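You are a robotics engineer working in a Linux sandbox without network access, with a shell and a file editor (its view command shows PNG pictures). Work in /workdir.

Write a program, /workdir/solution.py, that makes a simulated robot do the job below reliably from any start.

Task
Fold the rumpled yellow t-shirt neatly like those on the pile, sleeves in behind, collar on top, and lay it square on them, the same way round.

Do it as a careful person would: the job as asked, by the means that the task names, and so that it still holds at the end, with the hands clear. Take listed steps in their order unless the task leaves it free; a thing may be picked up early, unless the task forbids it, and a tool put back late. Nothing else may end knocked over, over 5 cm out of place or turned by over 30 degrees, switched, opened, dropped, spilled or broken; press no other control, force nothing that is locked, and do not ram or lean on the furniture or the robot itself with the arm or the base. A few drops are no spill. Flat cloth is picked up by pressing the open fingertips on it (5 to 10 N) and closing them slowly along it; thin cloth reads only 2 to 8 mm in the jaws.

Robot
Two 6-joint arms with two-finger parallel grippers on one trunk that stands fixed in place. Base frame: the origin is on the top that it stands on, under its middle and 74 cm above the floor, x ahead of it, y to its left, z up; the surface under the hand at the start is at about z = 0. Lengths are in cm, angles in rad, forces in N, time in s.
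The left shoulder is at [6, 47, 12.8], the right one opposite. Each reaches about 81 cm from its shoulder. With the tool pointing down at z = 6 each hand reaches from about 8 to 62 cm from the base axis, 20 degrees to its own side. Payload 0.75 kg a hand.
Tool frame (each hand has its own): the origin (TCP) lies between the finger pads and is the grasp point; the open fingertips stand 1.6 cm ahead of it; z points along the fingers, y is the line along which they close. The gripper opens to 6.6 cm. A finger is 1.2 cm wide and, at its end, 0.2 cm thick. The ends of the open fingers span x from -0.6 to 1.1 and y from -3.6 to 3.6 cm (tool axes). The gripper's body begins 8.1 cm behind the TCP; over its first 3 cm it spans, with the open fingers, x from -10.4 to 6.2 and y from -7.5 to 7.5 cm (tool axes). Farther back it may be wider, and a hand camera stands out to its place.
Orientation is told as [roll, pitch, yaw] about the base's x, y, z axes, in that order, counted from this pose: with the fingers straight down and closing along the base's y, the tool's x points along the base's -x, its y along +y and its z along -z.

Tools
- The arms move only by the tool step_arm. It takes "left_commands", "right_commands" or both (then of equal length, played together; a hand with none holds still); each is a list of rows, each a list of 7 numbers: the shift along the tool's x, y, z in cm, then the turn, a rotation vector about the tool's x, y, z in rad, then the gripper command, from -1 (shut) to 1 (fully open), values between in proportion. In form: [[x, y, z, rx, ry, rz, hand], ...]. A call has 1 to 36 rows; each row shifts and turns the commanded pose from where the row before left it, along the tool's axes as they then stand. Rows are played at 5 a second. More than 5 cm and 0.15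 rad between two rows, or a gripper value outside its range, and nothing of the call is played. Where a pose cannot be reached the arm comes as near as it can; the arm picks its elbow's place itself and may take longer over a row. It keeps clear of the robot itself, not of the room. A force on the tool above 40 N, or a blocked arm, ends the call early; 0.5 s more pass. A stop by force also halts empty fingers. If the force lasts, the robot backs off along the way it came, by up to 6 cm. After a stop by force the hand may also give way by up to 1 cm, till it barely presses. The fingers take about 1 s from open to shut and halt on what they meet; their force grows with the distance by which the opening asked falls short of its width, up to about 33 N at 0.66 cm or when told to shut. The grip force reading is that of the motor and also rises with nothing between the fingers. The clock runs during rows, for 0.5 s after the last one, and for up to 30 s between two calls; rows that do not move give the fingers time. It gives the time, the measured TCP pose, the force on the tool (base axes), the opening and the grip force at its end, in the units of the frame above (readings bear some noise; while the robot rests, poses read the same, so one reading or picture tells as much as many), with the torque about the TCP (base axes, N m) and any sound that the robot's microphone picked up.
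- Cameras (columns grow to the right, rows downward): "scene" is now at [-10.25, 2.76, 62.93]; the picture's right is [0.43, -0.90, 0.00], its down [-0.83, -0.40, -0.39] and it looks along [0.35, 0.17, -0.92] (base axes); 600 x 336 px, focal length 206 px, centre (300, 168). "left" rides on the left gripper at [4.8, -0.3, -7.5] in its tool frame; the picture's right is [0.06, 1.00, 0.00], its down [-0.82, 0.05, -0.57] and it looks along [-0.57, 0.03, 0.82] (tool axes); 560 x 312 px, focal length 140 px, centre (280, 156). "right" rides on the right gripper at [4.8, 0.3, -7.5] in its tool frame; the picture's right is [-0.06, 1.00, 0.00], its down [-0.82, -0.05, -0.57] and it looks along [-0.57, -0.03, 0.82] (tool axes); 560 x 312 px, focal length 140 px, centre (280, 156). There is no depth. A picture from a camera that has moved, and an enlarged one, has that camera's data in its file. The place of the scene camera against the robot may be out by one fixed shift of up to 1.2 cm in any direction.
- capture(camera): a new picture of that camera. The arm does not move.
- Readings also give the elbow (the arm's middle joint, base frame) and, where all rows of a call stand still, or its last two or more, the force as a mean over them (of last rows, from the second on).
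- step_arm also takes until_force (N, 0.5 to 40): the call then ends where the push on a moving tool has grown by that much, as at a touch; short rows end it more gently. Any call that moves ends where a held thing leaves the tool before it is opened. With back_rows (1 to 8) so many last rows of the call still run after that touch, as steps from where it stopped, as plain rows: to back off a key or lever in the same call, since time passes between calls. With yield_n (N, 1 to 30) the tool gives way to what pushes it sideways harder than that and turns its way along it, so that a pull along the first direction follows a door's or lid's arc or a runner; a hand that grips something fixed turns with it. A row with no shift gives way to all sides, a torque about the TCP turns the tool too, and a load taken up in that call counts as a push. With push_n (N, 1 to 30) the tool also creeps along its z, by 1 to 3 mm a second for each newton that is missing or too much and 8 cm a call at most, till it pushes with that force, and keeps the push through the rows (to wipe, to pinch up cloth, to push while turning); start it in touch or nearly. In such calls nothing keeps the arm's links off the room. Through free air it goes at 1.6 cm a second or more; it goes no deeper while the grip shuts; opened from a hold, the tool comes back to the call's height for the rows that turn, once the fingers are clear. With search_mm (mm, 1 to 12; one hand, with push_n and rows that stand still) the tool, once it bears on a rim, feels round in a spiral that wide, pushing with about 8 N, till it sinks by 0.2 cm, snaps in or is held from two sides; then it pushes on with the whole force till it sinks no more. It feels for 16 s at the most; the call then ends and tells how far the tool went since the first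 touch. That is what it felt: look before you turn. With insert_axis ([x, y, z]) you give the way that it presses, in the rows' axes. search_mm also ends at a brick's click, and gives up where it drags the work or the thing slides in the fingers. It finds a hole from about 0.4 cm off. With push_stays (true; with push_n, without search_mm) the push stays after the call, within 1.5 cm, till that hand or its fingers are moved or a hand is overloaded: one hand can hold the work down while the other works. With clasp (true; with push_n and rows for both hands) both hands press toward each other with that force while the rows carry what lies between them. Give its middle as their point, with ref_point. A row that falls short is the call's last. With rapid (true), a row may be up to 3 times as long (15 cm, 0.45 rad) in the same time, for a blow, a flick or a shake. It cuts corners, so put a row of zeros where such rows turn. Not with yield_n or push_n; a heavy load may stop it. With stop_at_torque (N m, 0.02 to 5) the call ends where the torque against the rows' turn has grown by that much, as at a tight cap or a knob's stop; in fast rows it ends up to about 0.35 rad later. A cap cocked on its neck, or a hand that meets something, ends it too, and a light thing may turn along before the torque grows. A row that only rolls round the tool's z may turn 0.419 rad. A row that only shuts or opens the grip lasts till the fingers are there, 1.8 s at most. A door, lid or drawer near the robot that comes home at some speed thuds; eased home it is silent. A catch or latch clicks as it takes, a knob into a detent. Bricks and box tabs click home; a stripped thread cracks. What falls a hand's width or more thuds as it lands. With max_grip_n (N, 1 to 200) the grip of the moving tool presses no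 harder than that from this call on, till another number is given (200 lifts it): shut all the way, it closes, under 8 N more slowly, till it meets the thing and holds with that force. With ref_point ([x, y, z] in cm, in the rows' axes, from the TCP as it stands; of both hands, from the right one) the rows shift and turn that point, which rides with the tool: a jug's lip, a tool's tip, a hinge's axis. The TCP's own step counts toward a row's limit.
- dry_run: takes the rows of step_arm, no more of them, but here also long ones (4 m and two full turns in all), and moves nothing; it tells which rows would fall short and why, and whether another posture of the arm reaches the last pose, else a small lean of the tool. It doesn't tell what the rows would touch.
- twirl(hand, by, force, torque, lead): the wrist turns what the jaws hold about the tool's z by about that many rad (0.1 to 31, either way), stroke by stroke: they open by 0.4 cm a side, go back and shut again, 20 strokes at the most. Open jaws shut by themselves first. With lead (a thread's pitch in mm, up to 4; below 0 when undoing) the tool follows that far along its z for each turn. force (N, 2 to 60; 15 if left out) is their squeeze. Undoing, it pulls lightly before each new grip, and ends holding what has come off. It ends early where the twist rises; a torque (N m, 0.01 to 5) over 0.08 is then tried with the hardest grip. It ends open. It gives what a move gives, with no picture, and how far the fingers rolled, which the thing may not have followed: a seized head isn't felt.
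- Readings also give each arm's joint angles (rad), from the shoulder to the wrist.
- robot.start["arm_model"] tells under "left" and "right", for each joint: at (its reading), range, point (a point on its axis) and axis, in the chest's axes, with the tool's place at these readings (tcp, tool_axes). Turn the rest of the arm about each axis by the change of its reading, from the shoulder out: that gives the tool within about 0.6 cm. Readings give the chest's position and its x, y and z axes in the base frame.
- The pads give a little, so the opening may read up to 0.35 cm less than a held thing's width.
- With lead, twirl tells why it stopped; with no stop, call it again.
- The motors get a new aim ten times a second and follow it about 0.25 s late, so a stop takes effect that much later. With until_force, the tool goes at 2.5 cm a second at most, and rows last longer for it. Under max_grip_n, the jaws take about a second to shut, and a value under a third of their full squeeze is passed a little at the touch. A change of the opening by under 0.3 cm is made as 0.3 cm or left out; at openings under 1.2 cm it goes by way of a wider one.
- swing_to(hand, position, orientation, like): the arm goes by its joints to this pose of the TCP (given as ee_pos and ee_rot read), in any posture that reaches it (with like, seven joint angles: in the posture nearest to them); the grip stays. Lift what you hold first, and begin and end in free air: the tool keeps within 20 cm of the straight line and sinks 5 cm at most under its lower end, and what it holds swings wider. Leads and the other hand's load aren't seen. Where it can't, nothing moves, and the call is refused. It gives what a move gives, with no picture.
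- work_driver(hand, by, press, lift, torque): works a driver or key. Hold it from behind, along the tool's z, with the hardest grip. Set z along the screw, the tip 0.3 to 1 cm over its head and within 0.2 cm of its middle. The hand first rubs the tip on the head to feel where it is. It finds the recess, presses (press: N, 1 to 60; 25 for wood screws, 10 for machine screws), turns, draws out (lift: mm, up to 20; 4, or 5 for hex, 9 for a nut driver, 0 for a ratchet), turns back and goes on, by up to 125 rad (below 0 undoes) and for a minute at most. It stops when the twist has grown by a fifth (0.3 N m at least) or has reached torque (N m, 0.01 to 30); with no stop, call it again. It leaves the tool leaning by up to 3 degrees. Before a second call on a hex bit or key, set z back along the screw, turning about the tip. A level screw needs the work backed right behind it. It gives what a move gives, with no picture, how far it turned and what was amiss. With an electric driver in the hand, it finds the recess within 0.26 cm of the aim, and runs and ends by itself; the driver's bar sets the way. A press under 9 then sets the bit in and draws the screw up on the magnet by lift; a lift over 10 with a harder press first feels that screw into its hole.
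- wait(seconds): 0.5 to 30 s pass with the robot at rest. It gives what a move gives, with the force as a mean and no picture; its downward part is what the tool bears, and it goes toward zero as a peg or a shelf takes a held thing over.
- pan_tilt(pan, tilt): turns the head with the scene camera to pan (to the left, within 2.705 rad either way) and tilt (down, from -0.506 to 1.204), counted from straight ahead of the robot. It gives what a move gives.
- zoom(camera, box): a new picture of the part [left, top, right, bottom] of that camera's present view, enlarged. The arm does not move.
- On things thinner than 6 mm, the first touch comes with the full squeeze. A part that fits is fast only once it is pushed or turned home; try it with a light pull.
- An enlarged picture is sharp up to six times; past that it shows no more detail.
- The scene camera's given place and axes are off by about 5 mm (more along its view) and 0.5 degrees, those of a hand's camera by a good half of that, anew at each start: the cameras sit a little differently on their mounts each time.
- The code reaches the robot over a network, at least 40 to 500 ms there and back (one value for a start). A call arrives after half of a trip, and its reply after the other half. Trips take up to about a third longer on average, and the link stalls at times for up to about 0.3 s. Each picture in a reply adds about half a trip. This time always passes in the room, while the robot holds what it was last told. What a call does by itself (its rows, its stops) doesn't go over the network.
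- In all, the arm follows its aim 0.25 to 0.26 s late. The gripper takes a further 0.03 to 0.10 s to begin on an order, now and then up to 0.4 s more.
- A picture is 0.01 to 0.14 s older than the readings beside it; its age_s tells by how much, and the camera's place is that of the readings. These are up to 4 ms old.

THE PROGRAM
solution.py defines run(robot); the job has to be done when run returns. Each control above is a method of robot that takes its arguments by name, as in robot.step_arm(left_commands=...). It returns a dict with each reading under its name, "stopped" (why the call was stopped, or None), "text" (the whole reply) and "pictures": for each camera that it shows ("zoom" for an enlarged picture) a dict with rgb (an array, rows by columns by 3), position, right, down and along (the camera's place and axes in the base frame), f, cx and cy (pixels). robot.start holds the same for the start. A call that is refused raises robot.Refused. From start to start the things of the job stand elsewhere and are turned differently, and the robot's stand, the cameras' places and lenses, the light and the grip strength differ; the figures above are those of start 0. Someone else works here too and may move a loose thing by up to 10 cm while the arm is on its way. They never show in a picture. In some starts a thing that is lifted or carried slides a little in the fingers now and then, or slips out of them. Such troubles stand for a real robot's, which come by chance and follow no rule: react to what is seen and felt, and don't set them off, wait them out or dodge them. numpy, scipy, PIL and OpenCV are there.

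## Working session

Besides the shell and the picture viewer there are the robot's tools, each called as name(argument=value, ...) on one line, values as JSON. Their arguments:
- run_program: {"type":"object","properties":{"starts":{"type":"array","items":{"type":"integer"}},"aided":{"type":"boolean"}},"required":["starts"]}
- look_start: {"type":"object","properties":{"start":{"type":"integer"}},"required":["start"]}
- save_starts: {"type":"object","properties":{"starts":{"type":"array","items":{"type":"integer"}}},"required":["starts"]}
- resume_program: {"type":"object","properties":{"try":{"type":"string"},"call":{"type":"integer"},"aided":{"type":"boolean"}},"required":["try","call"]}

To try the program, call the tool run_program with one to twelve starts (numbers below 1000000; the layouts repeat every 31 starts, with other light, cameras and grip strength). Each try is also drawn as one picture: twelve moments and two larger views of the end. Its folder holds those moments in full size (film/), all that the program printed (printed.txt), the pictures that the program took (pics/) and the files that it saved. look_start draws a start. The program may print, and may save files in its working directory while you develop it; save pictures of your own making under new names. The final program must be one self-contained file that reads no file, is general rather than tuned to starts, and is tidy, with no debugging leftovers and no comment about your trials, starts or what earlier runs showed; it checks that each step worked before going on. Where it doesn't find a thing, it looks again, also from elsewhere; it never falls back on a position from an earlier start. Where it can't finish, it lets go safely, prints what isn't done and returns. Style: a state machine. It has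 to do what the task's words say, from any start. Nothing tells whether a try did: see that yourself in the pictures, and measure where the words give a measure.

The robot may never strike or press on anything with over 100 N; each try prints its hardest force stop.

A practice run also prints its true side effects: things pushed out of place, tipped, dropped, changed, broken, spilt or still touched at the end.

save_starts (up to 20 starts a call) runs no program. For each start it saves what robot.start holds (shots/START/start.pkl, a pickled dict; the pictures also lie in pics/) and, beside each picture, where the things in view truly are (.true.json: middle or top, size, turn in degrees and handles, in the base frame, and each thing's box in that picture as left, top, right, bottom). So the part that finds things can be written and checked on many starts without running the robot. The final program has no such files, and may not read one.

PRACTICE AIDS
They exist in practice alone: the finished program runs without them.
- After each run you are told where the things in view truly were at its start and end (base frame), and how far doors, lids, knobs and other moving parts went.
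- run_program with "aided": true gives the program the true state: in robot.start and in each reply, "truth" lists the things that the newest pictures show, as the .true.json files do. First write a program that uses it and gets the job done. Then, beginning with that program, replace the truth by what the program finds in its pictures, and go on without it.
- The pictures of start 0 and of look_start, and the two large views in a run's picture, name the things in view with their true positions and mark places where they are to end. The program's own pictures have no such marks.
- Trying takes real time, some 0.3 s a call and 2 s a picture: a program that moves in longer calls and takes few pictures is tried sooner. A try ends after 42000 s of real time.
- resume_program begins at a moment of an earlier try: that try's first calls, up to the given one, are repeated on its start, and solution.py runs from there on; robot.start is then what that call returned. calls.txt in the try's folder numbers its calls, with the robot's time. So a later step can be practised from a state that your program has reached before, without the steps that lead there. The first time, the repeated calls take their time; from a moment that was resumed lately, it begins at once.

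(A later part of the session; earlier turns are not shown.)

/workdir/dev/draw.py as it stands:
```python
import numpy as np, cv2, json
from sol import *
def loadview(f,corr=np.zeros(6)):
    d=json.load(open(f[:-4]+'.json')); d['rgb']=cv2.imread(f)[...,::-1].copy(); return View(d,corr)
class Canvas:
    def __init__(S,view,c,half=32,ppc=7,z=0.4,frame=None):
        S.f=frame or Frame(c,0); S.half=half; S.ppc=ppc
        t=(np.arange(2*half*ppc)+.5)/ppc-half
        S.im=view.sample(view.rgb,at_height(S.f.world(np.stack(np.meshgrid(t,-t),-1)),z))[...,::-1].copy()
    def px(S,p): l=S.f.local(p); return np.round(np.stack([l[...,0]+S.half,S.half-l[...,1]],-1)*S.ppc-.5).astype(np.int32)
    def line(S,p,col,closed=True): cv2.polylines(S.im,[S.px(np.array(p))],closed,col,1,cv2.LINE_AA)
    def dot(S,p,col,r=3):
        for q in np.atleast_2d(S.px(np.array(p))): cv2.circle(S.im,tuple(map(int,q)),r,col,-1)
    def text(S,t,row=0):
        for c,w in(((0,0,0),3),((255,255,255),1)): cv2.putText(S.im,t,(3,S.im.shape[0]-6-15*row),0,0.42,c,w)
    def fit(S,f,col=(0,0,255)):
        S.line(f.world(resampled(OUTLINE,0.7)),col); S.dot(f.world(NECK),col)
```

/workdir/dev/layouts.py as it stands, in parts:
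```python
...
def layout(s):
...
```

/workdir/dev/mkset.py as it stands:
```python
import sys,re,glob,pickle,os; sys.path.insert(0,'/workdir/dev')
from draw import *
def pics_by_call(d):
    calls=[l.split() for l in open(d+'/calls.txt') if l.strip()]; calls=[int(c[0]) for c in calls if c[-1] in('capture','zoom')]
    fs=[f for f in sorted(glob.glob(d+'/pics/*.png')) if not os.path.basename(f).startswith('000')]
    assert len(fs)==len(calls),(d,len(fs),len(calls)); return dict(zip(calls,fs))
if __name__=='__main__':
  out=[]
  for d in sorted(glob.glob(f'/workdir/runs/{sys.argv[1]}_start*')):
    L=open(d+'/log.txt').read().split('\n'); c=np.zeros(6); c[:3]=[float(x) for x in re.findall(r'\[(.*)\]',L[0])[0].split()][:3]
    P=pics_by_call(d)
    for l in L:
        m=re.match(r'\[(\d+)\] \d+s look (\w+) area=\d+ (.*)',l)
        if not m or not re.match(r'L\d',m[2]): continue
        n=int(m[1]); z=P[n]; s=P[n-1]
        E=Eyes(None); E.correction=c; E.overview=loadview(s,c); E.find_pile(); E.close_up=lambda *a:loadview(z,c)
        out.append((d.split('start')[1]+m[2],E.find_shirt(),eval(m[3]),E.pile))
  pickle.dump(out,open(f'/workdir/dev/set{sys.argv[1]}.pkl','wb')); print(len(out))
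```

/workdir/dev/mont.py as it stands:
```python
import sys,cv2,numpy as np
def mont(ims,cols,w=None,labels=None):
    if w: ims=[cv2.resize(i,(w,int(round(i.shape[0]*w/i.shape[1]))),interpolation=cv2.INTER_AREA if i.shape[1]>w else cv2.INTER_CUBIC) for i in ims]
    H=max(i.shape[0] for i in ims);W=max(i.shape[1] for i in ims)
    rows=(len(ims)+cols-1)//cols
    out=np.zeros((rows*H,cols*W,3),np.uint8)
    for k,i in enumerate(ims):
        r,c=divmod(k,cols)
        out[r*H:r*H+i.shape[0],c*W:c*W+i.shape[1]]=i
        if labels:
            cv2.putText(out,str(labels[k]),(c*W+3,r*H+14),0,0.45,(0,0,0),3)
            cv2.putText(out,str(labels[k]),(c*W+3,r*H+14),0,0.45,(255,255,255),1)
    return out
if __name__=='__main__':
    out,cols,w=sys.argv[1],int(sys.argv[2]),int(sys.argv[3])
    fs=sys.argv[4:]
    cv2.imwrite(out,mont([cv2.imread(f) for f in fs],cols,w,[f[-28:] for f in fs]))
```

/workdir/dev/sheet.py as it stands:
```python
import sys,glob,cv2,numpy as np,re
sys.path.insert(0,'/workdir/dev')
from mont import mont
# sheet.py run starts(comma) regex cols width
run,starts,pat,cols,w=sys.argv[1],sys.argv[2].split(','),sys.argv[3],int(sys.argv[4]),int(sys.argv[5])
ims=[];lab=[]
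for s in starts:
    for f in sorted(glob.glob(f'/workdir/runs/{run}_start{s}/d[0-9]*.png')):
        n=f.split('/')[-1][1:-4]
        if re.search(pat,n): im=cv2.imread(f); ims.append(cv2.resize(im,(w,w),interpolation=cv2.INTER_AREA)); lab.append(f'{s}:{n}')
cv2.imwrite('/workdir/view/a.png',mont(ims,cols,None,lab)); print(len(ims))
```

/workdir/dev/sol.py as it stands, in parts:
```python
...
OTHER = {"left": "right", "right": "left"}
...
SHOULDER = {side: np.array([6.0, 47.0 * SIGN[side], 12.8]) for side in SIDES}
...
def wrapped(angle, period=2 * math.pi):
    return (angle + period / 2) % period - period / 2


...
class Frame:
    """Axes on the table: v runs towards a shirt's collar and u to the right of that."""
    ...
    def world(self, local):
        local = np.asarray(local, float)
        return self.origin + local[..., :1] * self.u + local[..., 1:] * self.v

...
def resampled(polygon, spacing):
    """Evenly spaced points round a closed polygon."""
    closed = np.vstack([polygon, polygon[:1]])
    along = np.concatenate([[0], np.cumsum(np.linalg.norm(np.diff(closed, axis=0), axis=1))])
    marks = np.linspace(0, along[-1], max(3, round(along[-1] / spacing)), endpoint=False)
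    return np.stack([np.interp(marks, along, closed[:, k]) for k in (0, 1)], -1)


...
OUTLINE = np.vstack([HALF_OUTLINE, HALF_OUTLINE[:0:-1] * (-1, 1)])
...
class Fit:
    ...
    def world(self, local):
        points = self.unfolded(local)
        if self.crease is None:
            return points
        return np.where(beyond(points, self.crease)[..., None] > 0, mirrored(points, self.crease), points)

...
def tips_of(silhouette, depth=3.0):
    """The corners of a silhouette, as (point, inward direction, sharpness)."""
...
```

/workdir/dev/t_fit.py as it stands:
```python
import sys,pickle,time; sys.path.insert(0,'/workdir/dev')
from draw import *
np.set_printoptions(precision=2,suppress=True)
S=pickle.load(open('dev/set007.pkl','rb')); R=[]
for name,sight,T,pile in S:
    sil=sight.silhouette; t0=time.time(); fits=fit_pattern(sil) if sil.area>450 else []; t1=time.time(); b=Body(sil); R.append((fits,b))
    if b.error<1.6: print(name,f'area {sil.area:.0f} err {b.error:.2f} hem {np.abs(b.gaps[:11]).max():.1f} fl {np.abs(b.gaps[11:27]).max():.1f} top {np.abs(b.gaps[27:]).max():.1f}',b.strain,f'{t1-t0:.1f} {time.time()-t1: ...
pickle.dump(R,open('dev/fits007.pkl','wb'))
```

```bash
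cd /workdir; python dev/t_fit.py; cat > dev/t_show.py <<'E'
import sys,pickle; sys.path.insert(0,'/workdir/dev')
from draw import *; from mont import mont
S=pickle.load(open('dev/set007.pkl','rb')); R=pickle.load(open('dev/fits007.pkl','rb')); ims=[];lab=[]
for (name,sight,T,pile),(fits,b) in zip(S,R):
    if name.endswith('L0'): continue
    C=Canvas(sight.view,sight.silhouette.centre,30,4.3)
    if fits: C.line(fits[0].world(resampled(OUTLINE,.7)),(0,0,255)); C.text(' '.join(f"{'F' if g.crease is None else 'c'}{g.rigid_error:.2f}" for g in fits[:3])+f' B{b.error:.1f}')
    for k,p in enumerate(T[0]): C.dot(p[:2],(255,0,0) if k<2 else (0,255,0))
    C.dot(T[1][:2],(255,0,255)); ims.append(C.im); lab.append(name)
cv2.imwrite('view/a.png',mont(ims,7,None,lab))
E
python dev/t_show.py
```

```text
12L0 area 362 err 0.74 hem 0.4 fl 1.1 top 2.8 [-0.23 -0.58  0.06] 0.0 0.1
12L1 area 949 err 1.04 hem 1.1 fl 2.7 top 2.4 [-0.31 -0.02 -0.05] 2.5 0.1
12L2 area 886 err 1.11 hem 1.5 fl 4.4 top 1.5 [-0.44  0.05 -0.04] 2.3 0.1
12L3 area 1339 err 0.26 hem 0.4 fl 0.5 top 0.7 [ 0.01 -0.04 -0.05] 2.6 0.1
12L4 area 1234 err 0.22 hem 0.5 fl 0.1 top 0.8 [ 0.01 -0.1   0.01] 2.8 0.1
12L5 area 1336 err 0.33 hem 0.4 fl 0.9 top 0.8 [ 0.01 -0.06  0.04] 2.7 0.1
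13L0 area 361 err 0.17 hem 0.3 fl 0.1 top 0.4 [-0.39 -1.    0.  ] 0.0 0.1
13L1 area 755 err 0.84 hem 3.0 fl 2.4 top 1.5 [-0.47  0.01  0.01] 2.1 0.1
13L2 area 999 err 0.80 hem 0.9 fl 1.3 top 2.4 [-0.18 -0.06 -0.01] 2.4 0.1
13L3 area 828 err 1.16 hem 1.3 fl 3.6 top 2.5 [-0.4   0.05 -0.  ] 2.6 0.1
13L4 area 1267 err 0.34 hem 0.3 fl 0.8 top 0.8 [-0.01 -0.05 -0.09] 2.8 0.1
13L5 area 886 err 1.59 hem 2.5 fl 1.9 top 4.5 [-0.12 -0.22  0.03] 2.6 0.1
14L0 area 362 err 0.15 hem 0.3 fl 0.1 top 0.4 [-0.4 -1.   0. ] 0.0 0.1
14L1 area 629 err 0.73 hem 1.6 fl 2.1 top 1.0 [-0.64  0.05  0.08] 2.2 0.1
14L2 area 1049 err 1.59 hem 3.2 fl 2.7 top 3.6 [-0.02 -0.1   0.02] 2.3 0.1
14L3 area 1234 err 0.37 hem 0.4 fl 0.3 top 1.1 [-0.01 -0.06  0.1 ] 2.4 0.1
14L4 area 1176 err 0.95 hem 1.1 fl 0.9 top 4.1 [-0.   -0.15  0.  ] 2.4 0.1
14L5 area 1295 err 0.32 hem 0.2 fl 0.3 top 1.2 [ 0.03 -0.07 -0.09] 2.7 0.1
16L0 area 362 err 0.14 hem 0.3 fl 0.1 top 0.3 [-0.4 -1.   0. ] 0.0 0.1
16L1 area 737 err 0.70 hem 0.8 fl 1.6 top 2.1 [-0.5  -0.02  0.08] 2.3 0.1
16L2 area 702 err 0.75 hem 1.9 fl 1.9 top 1.2 [-0.49 -0.08 -0.06] 2.1 0.1
16L3 area 824 err 1.39 hem 3.8 fl 1.2 top 3.5 [-0.12 -0.27  0.01] 2.1 0.1
16L4 area 1155 err 0.30 hem 0.4 fl 0.2 top 1.2 [ 0.04 -0.19 -0.01] 2.7 0.1
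16L5 area 1421 err 0.22 hem 0.4 fl 0.4 top 0.5 [ 0.05 -0.02  0.  ] 2.6 0.1
17L0 area 368 err 0.67 hem 0.5 fl 1.6 top 2.1 [-0.27 -0.57  0.09] 0.0 0.1
17L1 area 578 err 0.93 hem 2.2 fl 2.3 top 1.2 [-0.64 -0.01 -0.02] 2.1 0.1
17L2 area 769 err 0.10 hem 0.1 fl 0.2 top 0.3 [-1.   -0.78  0.  ] 2.2 0.1
17L3 area 716 err 0.09 hem 0.1 fl 0.1 top 0.2 [-0.9 -1.   0. ] 2.3 0.1
19L0 area 356 err 0.71 hem 0.5 fl 1.2 top 2.6 [-0.25 -0.58  0.06] 0.0 0.1
19L1 area 405 err 0.11 hem 0.4 fl 0.1 top 0.2 [-0.07 -1.    0.  ] 0.0 0.1
2L0 area 364 err 0.16 hem 0.4 fl 0.1 top 0.4 [-0.39 -1.    0.  ] 0.0 0.1
2L1 area 744 err 0.68 hem 1.1 fl 1.6 top 1.2 [-0.49 -0.    0.06] 2.3 0.1
2L2 area 1016 err 0.81 hem 1.1 fl 2.0 top 2.3 [-0.11 -0.12 -0.1 ] 2.7 0.1
25L0 area 356 err 0.12 hem 0.3 fl 0.1 top 0.2 [-0.41 -1.    0.  ] 0.0 0.1
25L1 area 865 err 0.62 hem 0.5 fl 1.2 top 2.0 [-0.31 -0.08 -0.02] 2.5 0.1
25L2 area 702 err 0.31 hem 0.7 fl 0.2 top 1.0 [-0.28 -1.   -0.  ] 3.0 0.1
25L3 area 735 err 0.51 hem 0.3 fl 0.8 top 1.4 [-0.89 -0.49 -0.  ] 2.7 0.1
25L4 area 790 err 0.11 hem 0.2 fl 0.1 top 0.2 [-0.56 -1.    0.01] 3.1 0.1
25L5 area 869 err 0.65 hem 1.9 fl 1.0 top 1.6 [ 0.   -0.34  0.01] 2.5 0.1
30L0 area 353 err 0.11 hem 0.2 fl 0.1 top 0.2 [-0.42 -1.    0.  ] 0.0 0.1
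30L1 area 973 err 0.85 hem 1.2 fl 3.2 top 1.2 [-0.33  0.04 -0.08] 2.3 0.1
43L0 area 365 err 0.74 hem 0.4 fl 1.1 top 2.8 [-0.23 -0.58  0.06] 0.0 0.1
43L1 area 663 err 0.79 hem 1.3 fl 1.6 top 2.6 [-0.58 -0.03  0.04] 2.3 0.1
43L3 area 1205 err 0.73 hem 2.0 fl 1.5 top 2.0 [-0.06 -0.11  0.02] 2.4 0.1
43L4 area 1336 err 0.40 hem 0.4 fl 0.8 top 0.9 [ 0.03 -0.07 -0.06] 2.4 0.1
43L5 area 1189 err 0.29 hem 0.3 fl 0.6 top 0.7 [-0.03 -0.11  0.01] 2.6 0.1
44L0 area 367 err 0.15 hem 0.3 fl 0.1 top 0.3 [-0.42 -1.    0.  ] 0.0 0.1
44L1 area 936 err 0.74 hem 0.8 fl 1.8 top 2.3 [-0.29 -0.03 -0.02] 2.3 0.1
44L2 area 916 err 1.53 hem 3.6 fl 1.3 top 3.6 [-0.13 -0.18 -0.  ] 2.0 0.1
44L3 area 902 err 1.48 hem 3.3 fl 1.8 top 3.5 [-0.14 -0.18 -0.03] 2.5 0.1
44L4 area 828 err 1.38 hem 3.3 fl 1.7 top 2.9 [-0.18 -0.2  -0.03] 2.5 0.1
44L5 area 866 err 1.48 hem 3.4 fl 2.9 top 3.8 [-0.16 -0.2  -0.01] 2.1 0.1
5L0 area 352 err 0.71 hem 0.4 fl 1.1 top 2.7 [-0.25 -0.58  0.07] 0.0 0.1
5L1 area 792 err 1.01 hem 1.2 fl 2.6 top 2.6 [-0.4  -0.03  0.08] 2.6 0.1
5L2 area 748 err 1.04 hem 0.9 fl 3.1 top 2.3 [-0.43 -0.05  0.  ] 2.6 0.1
5L3 area 810 err 1.00 hem 1.5 fl 3.2 top 2.5 [-0.38 -0.11 -0.05] 2.5 0.1
5L4 area 695 err 1.21 hem 1.2 fl 5.3 top 1.1 [-0.61  0.04 -0.01] 2.4 0.1
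```

View /workdir/view/a.png

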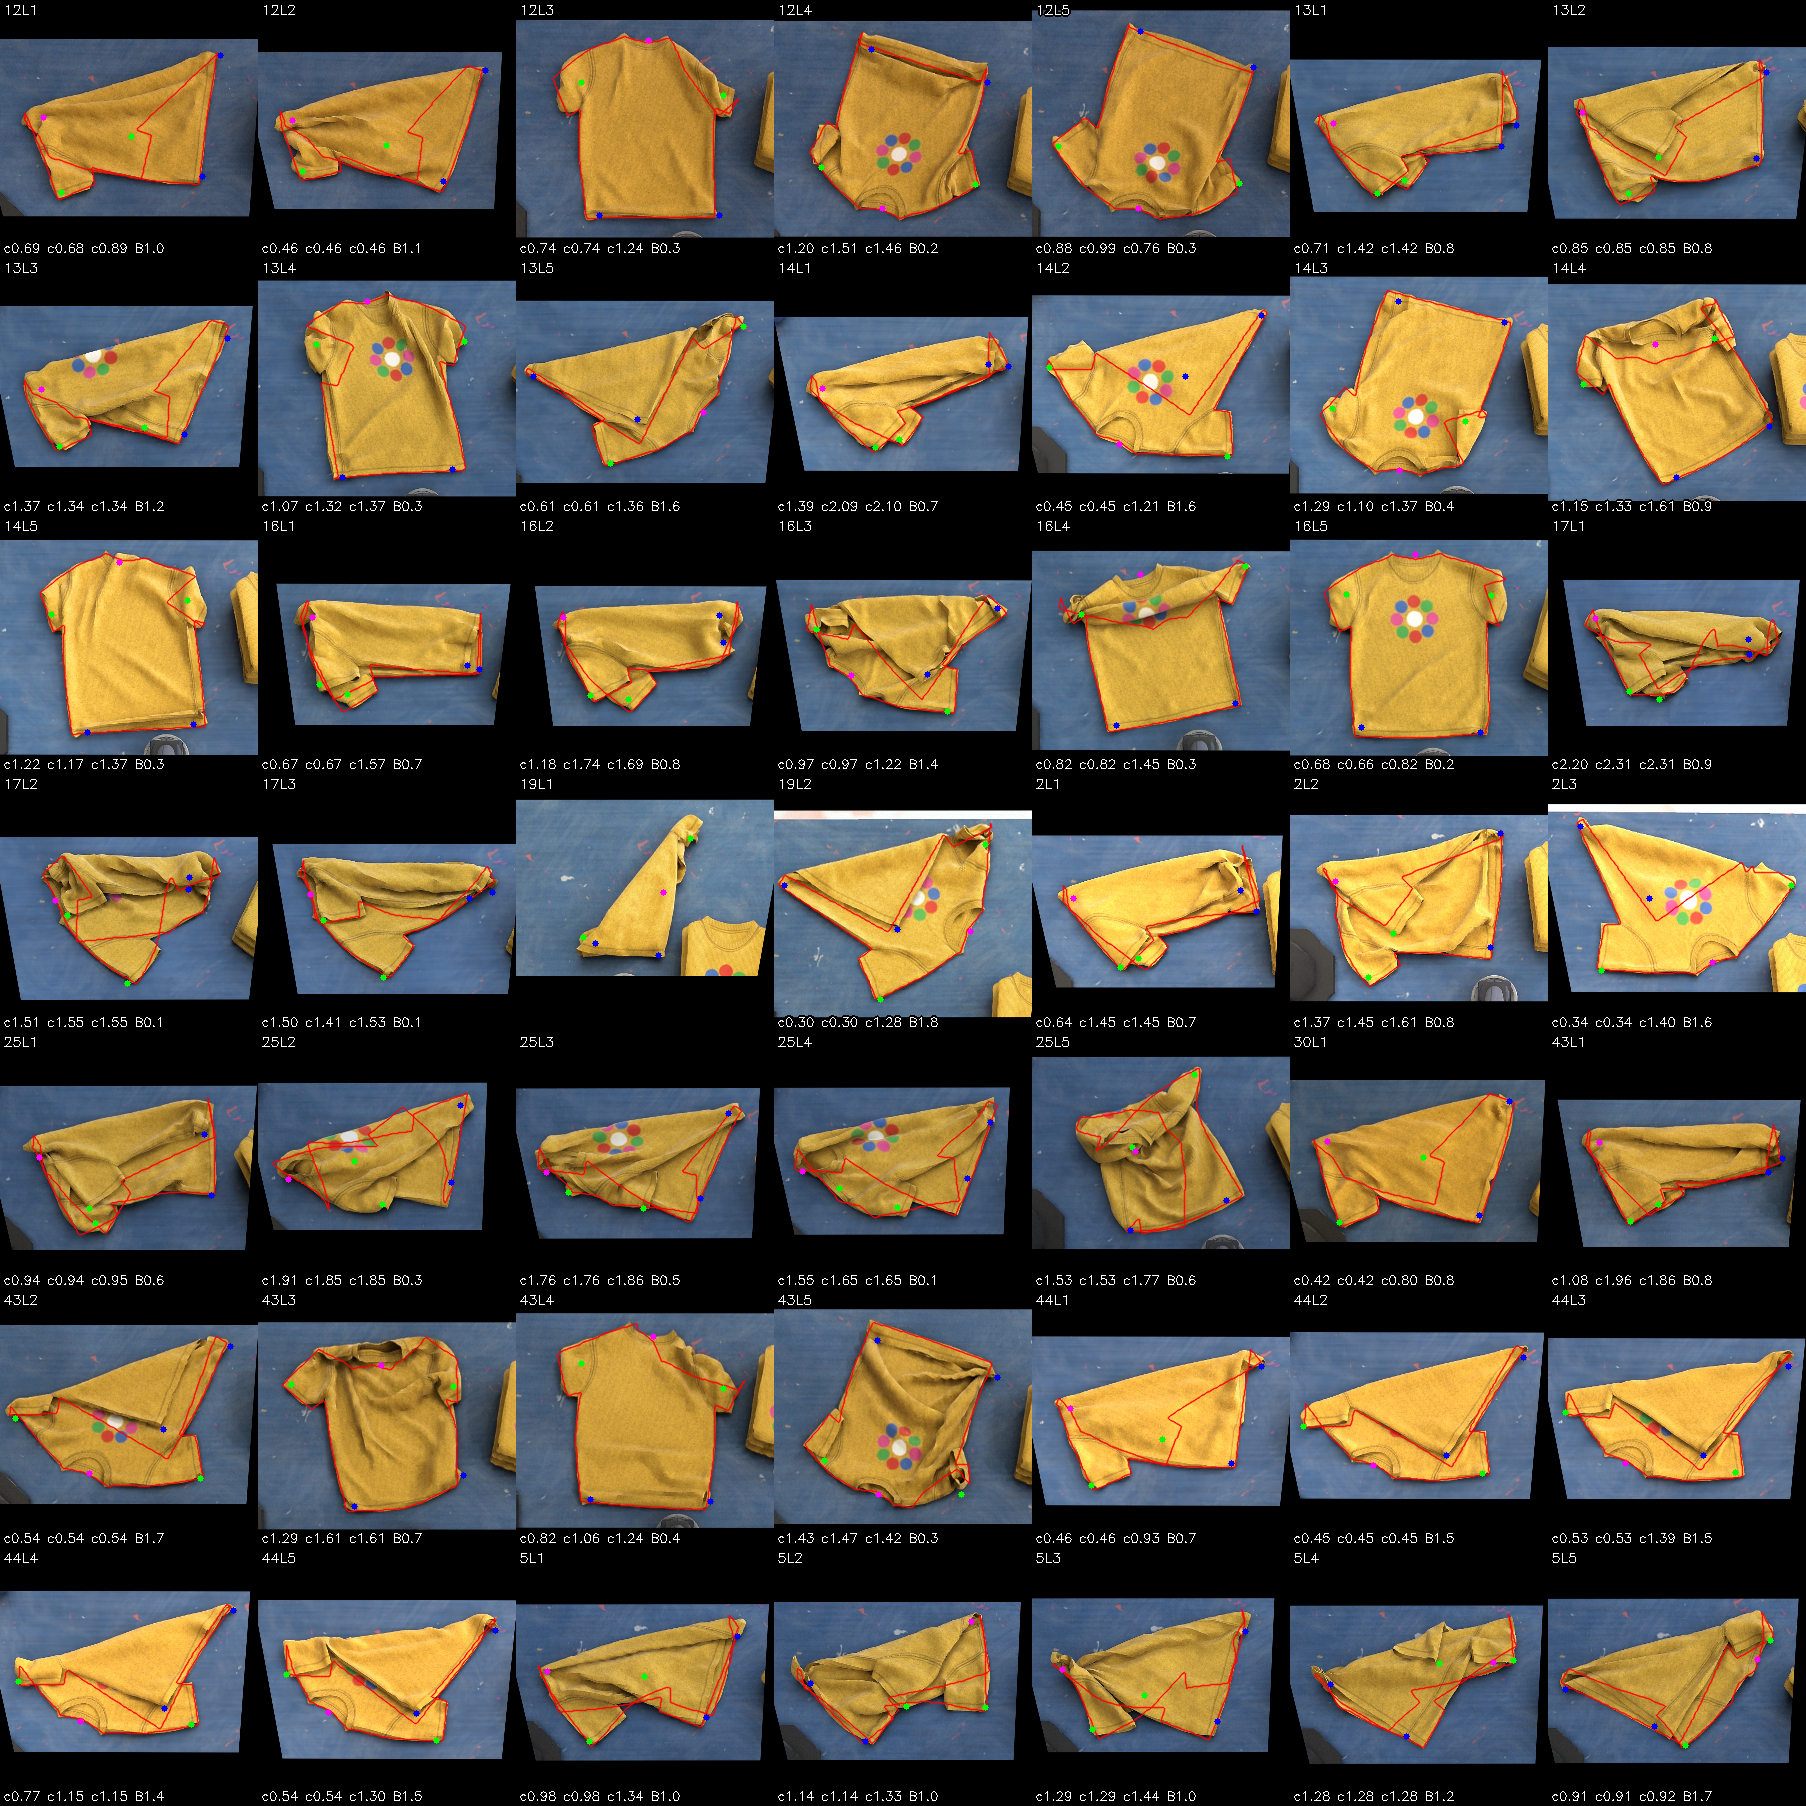

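```bash
cd /workdir; cat > /tmp/g.py <<'E'
import sys; sys.path.insert(0,'/workdir/dev')
from layouts import layout
from sol import *
for s in range(31):
    (pc,yaw),far,box=layout(s); F=Frame(pc,np.radians(yaw+90)); side='left' if pc[1]<0 else 'right'; o=OTHER[side]
    d=lambda sd,q:np.linalg.norm(F.world(q)-SHOULDER[sd][:2])
    g=min((1,-1),key=lambda g:d(side,(g*9,0)))
    print(f'{s:2d} pile {pc[0]:5.1f},{pc[1]:5.1f} dir {np.degrees(wrapped(F.angle)):5.0f} far {far} {side[0]} near-edge: fold {d(side,(g*7.5,-10)):.0f} collar {d(side,(g*7.5,10)):.0f} | far-edge: fold {d(side,(-g*7.5,-10)):.0f} collar {d(side,(-g*7.5,10)):.0f} | own hand {d(o,(0,-10)):.0f} {d(o,(0,10)):.0f}')
E
python /tmp/g.py; python dev/sheet.py 007 12,16,14,43 'hang|lifted|above|onpile' 6 300
```

```text
 0 pile  23.4, -9.1 dir    -1 far 65 l near-edge: fold 49 collar 56 | far-edge: fold 64 collar 69 | own hand 39 47
 1 pile  11.2, 22.4 dir  -164 far 35 r near-edge: fold 67 collar 59 | far-edge: fold 80 collar 74 | own hand 26 28
 2 pile  22.8,-16.9 dir     4 far 65 l near-edge: fold 57 collar 62 | far-edge: fold 72 collar 76 | own hand 30 41
 3 pile  13.4, 23.1 dir  -180 far 40 r near-edge: fold 65 collar 63 | far-edge: fold 80 collar 78 | own hand 30 24
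 4 pile  23.5,-18.7 dir   -22 far 65 l near-edge: fold 56 collar 69 | far-edge: fold 69 collar 80 | own hand 33 36
 5 pile  22.7,-22.1 dir    32 far 65 l near-edge: fold 68 collar 61 | far-edge: fold 82 collar 76 | own hand 21 39
 6 pile  23.8,-20.0 dir   -27 far 65 l near-edge: fold 57 collar 72 | far-edge: fold 69 collar 82 | own hand 33 35
 7 pile  10.9,-20.9 dir   -32 far 60 l near-edge: fold 56 collar 69 | far-edge: fold 69 collar 80 | own hand 32 25
 8 pile  23.0,-24.3 dir   -24 far 60 l near-edge: fold 61 collar 74 | far-edge: fold 74 collar 85 | own hand 28 32
 9 pile  26.7,-23.2 dir    17 far 65 l near-edge: fold 67 collar 66 | far-edge: fold 81 collar 81 | own hand 24 40
10 pile  20.1, 16.8 dir  -154 far 40 r near-edge: fold 67 collar 53 | far-edge: fold 77 collar 66 | own hand 35 35
11 pile  19.9,-13.5 dir    17 far 65 l near-edge: fold 56 collar 55 | far-edge: fold 71 collar 70 | own hand 31 43
12 pile  30.0,-26.0 dir   -12 far 65 l near-edge: fold 66 collar 76 | far-edge: fold 79 collar 88 | own hand 27 39
13 pile  28.6,-32.8 dir    33 far 65 l near-edge: fold 80 collar 73 | far-edge: fold 93 collar 88 | own hand 17 37
14 pile  29.6,-24.9 dir     8 far 65 l near-edge: fold 67 collar 71 | far-edge: fold 82 collar 85 | own hand 25 41
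15 pile  14.0,-22.6 dir     2 far 65 l near-edge: fold 62 collar 64 | far-edge: fold 77 collar 79 | own hand 24 31
16 pile  29.3,-32.1 dir   -19 far 65 l near-edge: fold 71 collar 83 | far-edge: fold 84 collar 94 | own hand 23 35
17 pile  28.7,-29.3 dir   -30 far 65 l near-edge: fold 67 collar 83 | far-edge: fold 78 collar 92 | own hand 27 34
18 pile   2.0, 21.5 dir   165 far 35 r near-edge: fold 59 collar 66 | far-edge: fold 74 collar 79 | own hand 29 27
19 pile   5.6,-21.7 dir    -6 far 55 l near-edge: fold 61 collar 63 | far-edge: fold 76 collar 78 | own hand 28 26
20 pile  26.3,-25.1 dir   -25 far 65 l near-edge: fold 63 collar 77 | far-edge: fold 75 collar 87 | own hand 28 34
21 pile  10.8,-20.8 dir    16 far 55 l near-edge: fold 64 collar 59 | far-edge: fold 78 collar 74 | own hand 24 32
22 pile  18.1,-24.2 dir   -18 far 60 l near-edge: fold 61 collar 71 | far-edge: fold 75 collar 84 | own hand 26 29
23 pile  23.3,  7.8 dir   179 far 40 r near-edge: fold 54 collar 48 | far-edge: fold 68 collar 63 | own hand 48 40
24 pile  13.9,-23.2 dir    -2 far 65 l near-edge: fold 62 collar 66 | far-edge: fold 77 collar 80 | own hand 24 29
25 pile  24.6,-21.5 dir    22 far 60 l near-edge: fold 66 collar 63 | far-edge: fold 80 collar 78 | own hand 24 40
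26 pile  10.7,-20.7 dir    30 far 60 l near-edge: fold 67 collar 57 | far-edge: fold 79 collar 71 | own hand 22 34
27 pile  17.5,-22.7 dir    -7 far 65 l near-edge: fold 61 collar 67 | far-edge: fold 76 collar 81 | own hand 26 31
28 pile  21.9,-14.8 dir    25 far 60 l near-edge: fold 59 collar 55 | far-edge: fold 74 collar 70 | own hand 29 44
29 pile   6.2,-21.8 dir     1 far 60 l near-edge: fold 62 collar 62 | far-edge: fold 77 collar 77 | own hand 27 27
30 pile  20.6,-18.9 dir   -30 far 60 l near-edge: fold 55 collar 70 | far-edge: fold 67 collar 80 | own hand 34 33
16
```

View /workdir/view/a.png

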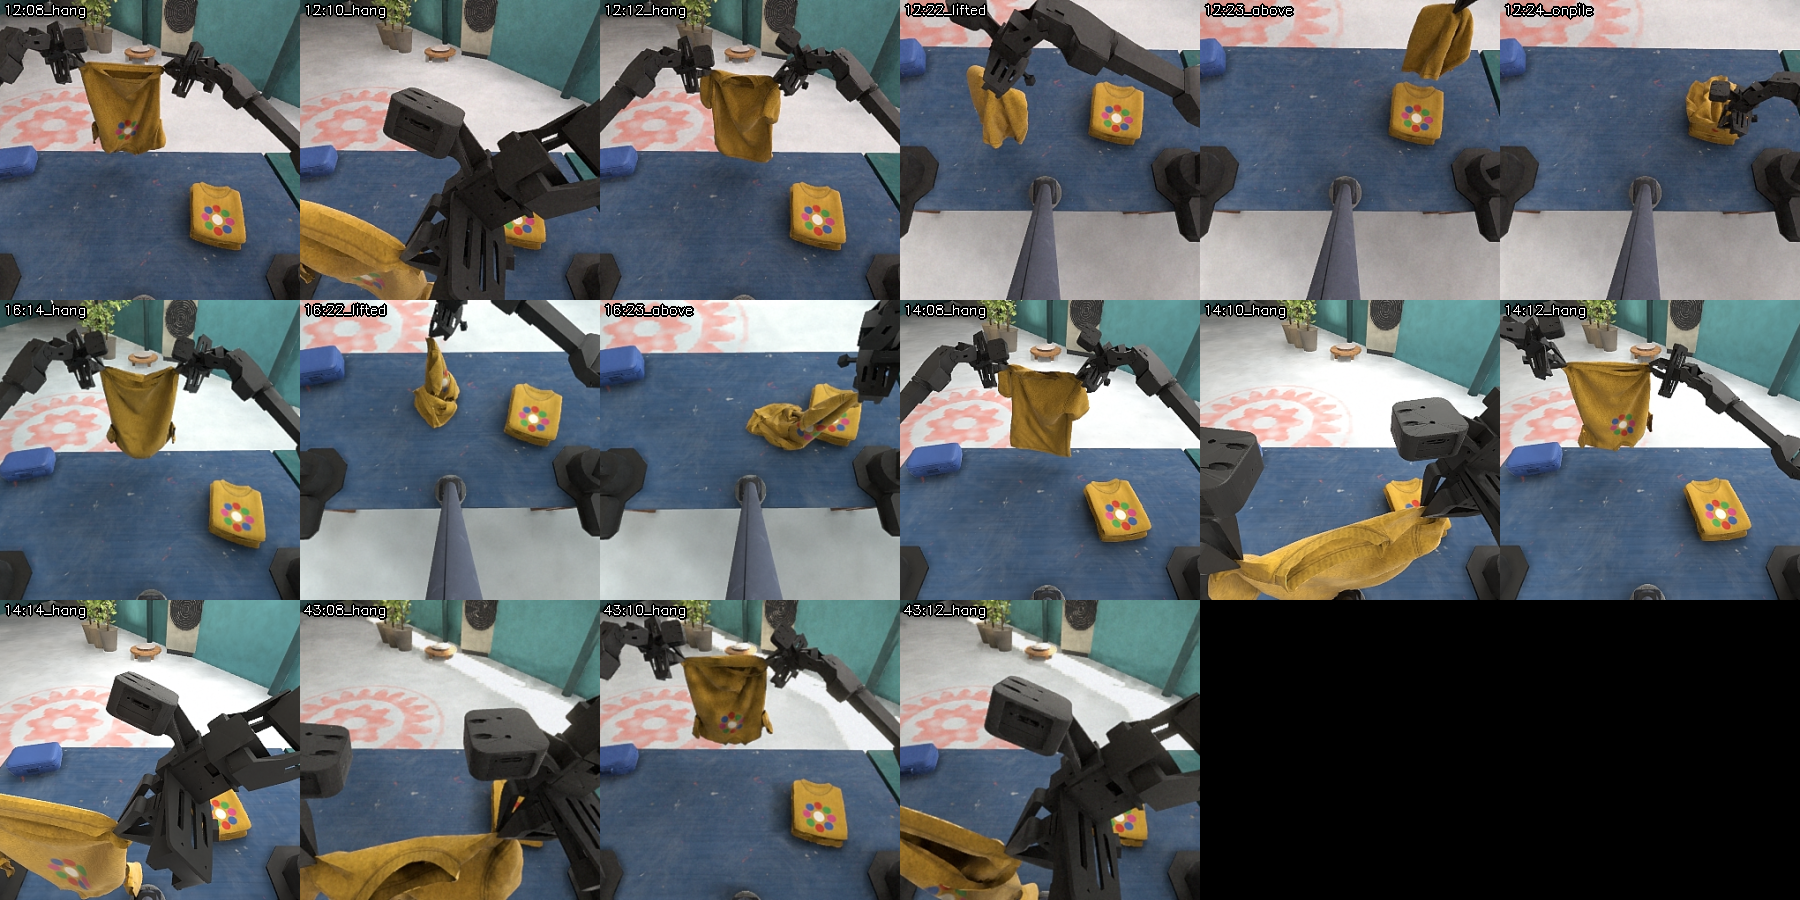

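```bash
cd /workdir; cat > /tmp/h.py <<'E'
import sys,pickle; sys.path.insert(0,'/workdir/dev')
from draw import *; from mont import mont
S=pickle.load(open('dev/set007.pkl','rb')); ims=[];lab=[]
for (name,sight,T,pile) in S:
    if not name.endswith('L0'): continue
    C=Canvas(sight.view,sight.silhouette.centre,18,8.3,z=1)
    for k,p in enumerate(T[0]): C.dot(p[:2],(255,0,0) if k<2 else (0,255,0))
    for p,i,s in tips_of(sight.silhouette): C.line([p,p+2*s*i],(0,0,255))
    C.dot(T[1][:2],(255,0,255)); ims.append(C.im); lab.append(name)
a=mont(ims,6,None,lab)
import glob,re
from mkset import pics_by_call
ims=[];lab=[]
for d in sorted(glob.glob('runs/007_start*')):
    L=open(d+'/log.txt').read().split('\n'); c=np.zeros(6); c[:3]=[float(x) for x in re.findall(r'\[(.*)\]',L[0])[0].split()][:3]; P=pics_by_call(d)
    for l in L:
        m=re.match(r'\[(\d+)\] \d+s look trail area=\d+ (.*)',l)
        if not m: continue
        T=eval(m[2]); v=loadview(P[int(m[1])],c); pts=np.array(T[0]+[T[1]]); C=Canvas(v,(pts.max(0)+pts.min(0))[:2]/2,28,4)
        for k,p in enumerate(pts): C.dot(p[:2],(255,0,0) if k<2 else (0,255,0) if k<4 else (255,0,255))
        ims.append(C.im); lab.append(d.split('start')[1])
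b=mont(ims,8,None,lab); w=min(a.shape[1],b.shape[1]); cv2.imwrite('view/a.png',np.vstack([a[:,:w],b[:,:w]]))
E
python /tmp/h.py
```

```text
(no output)
```

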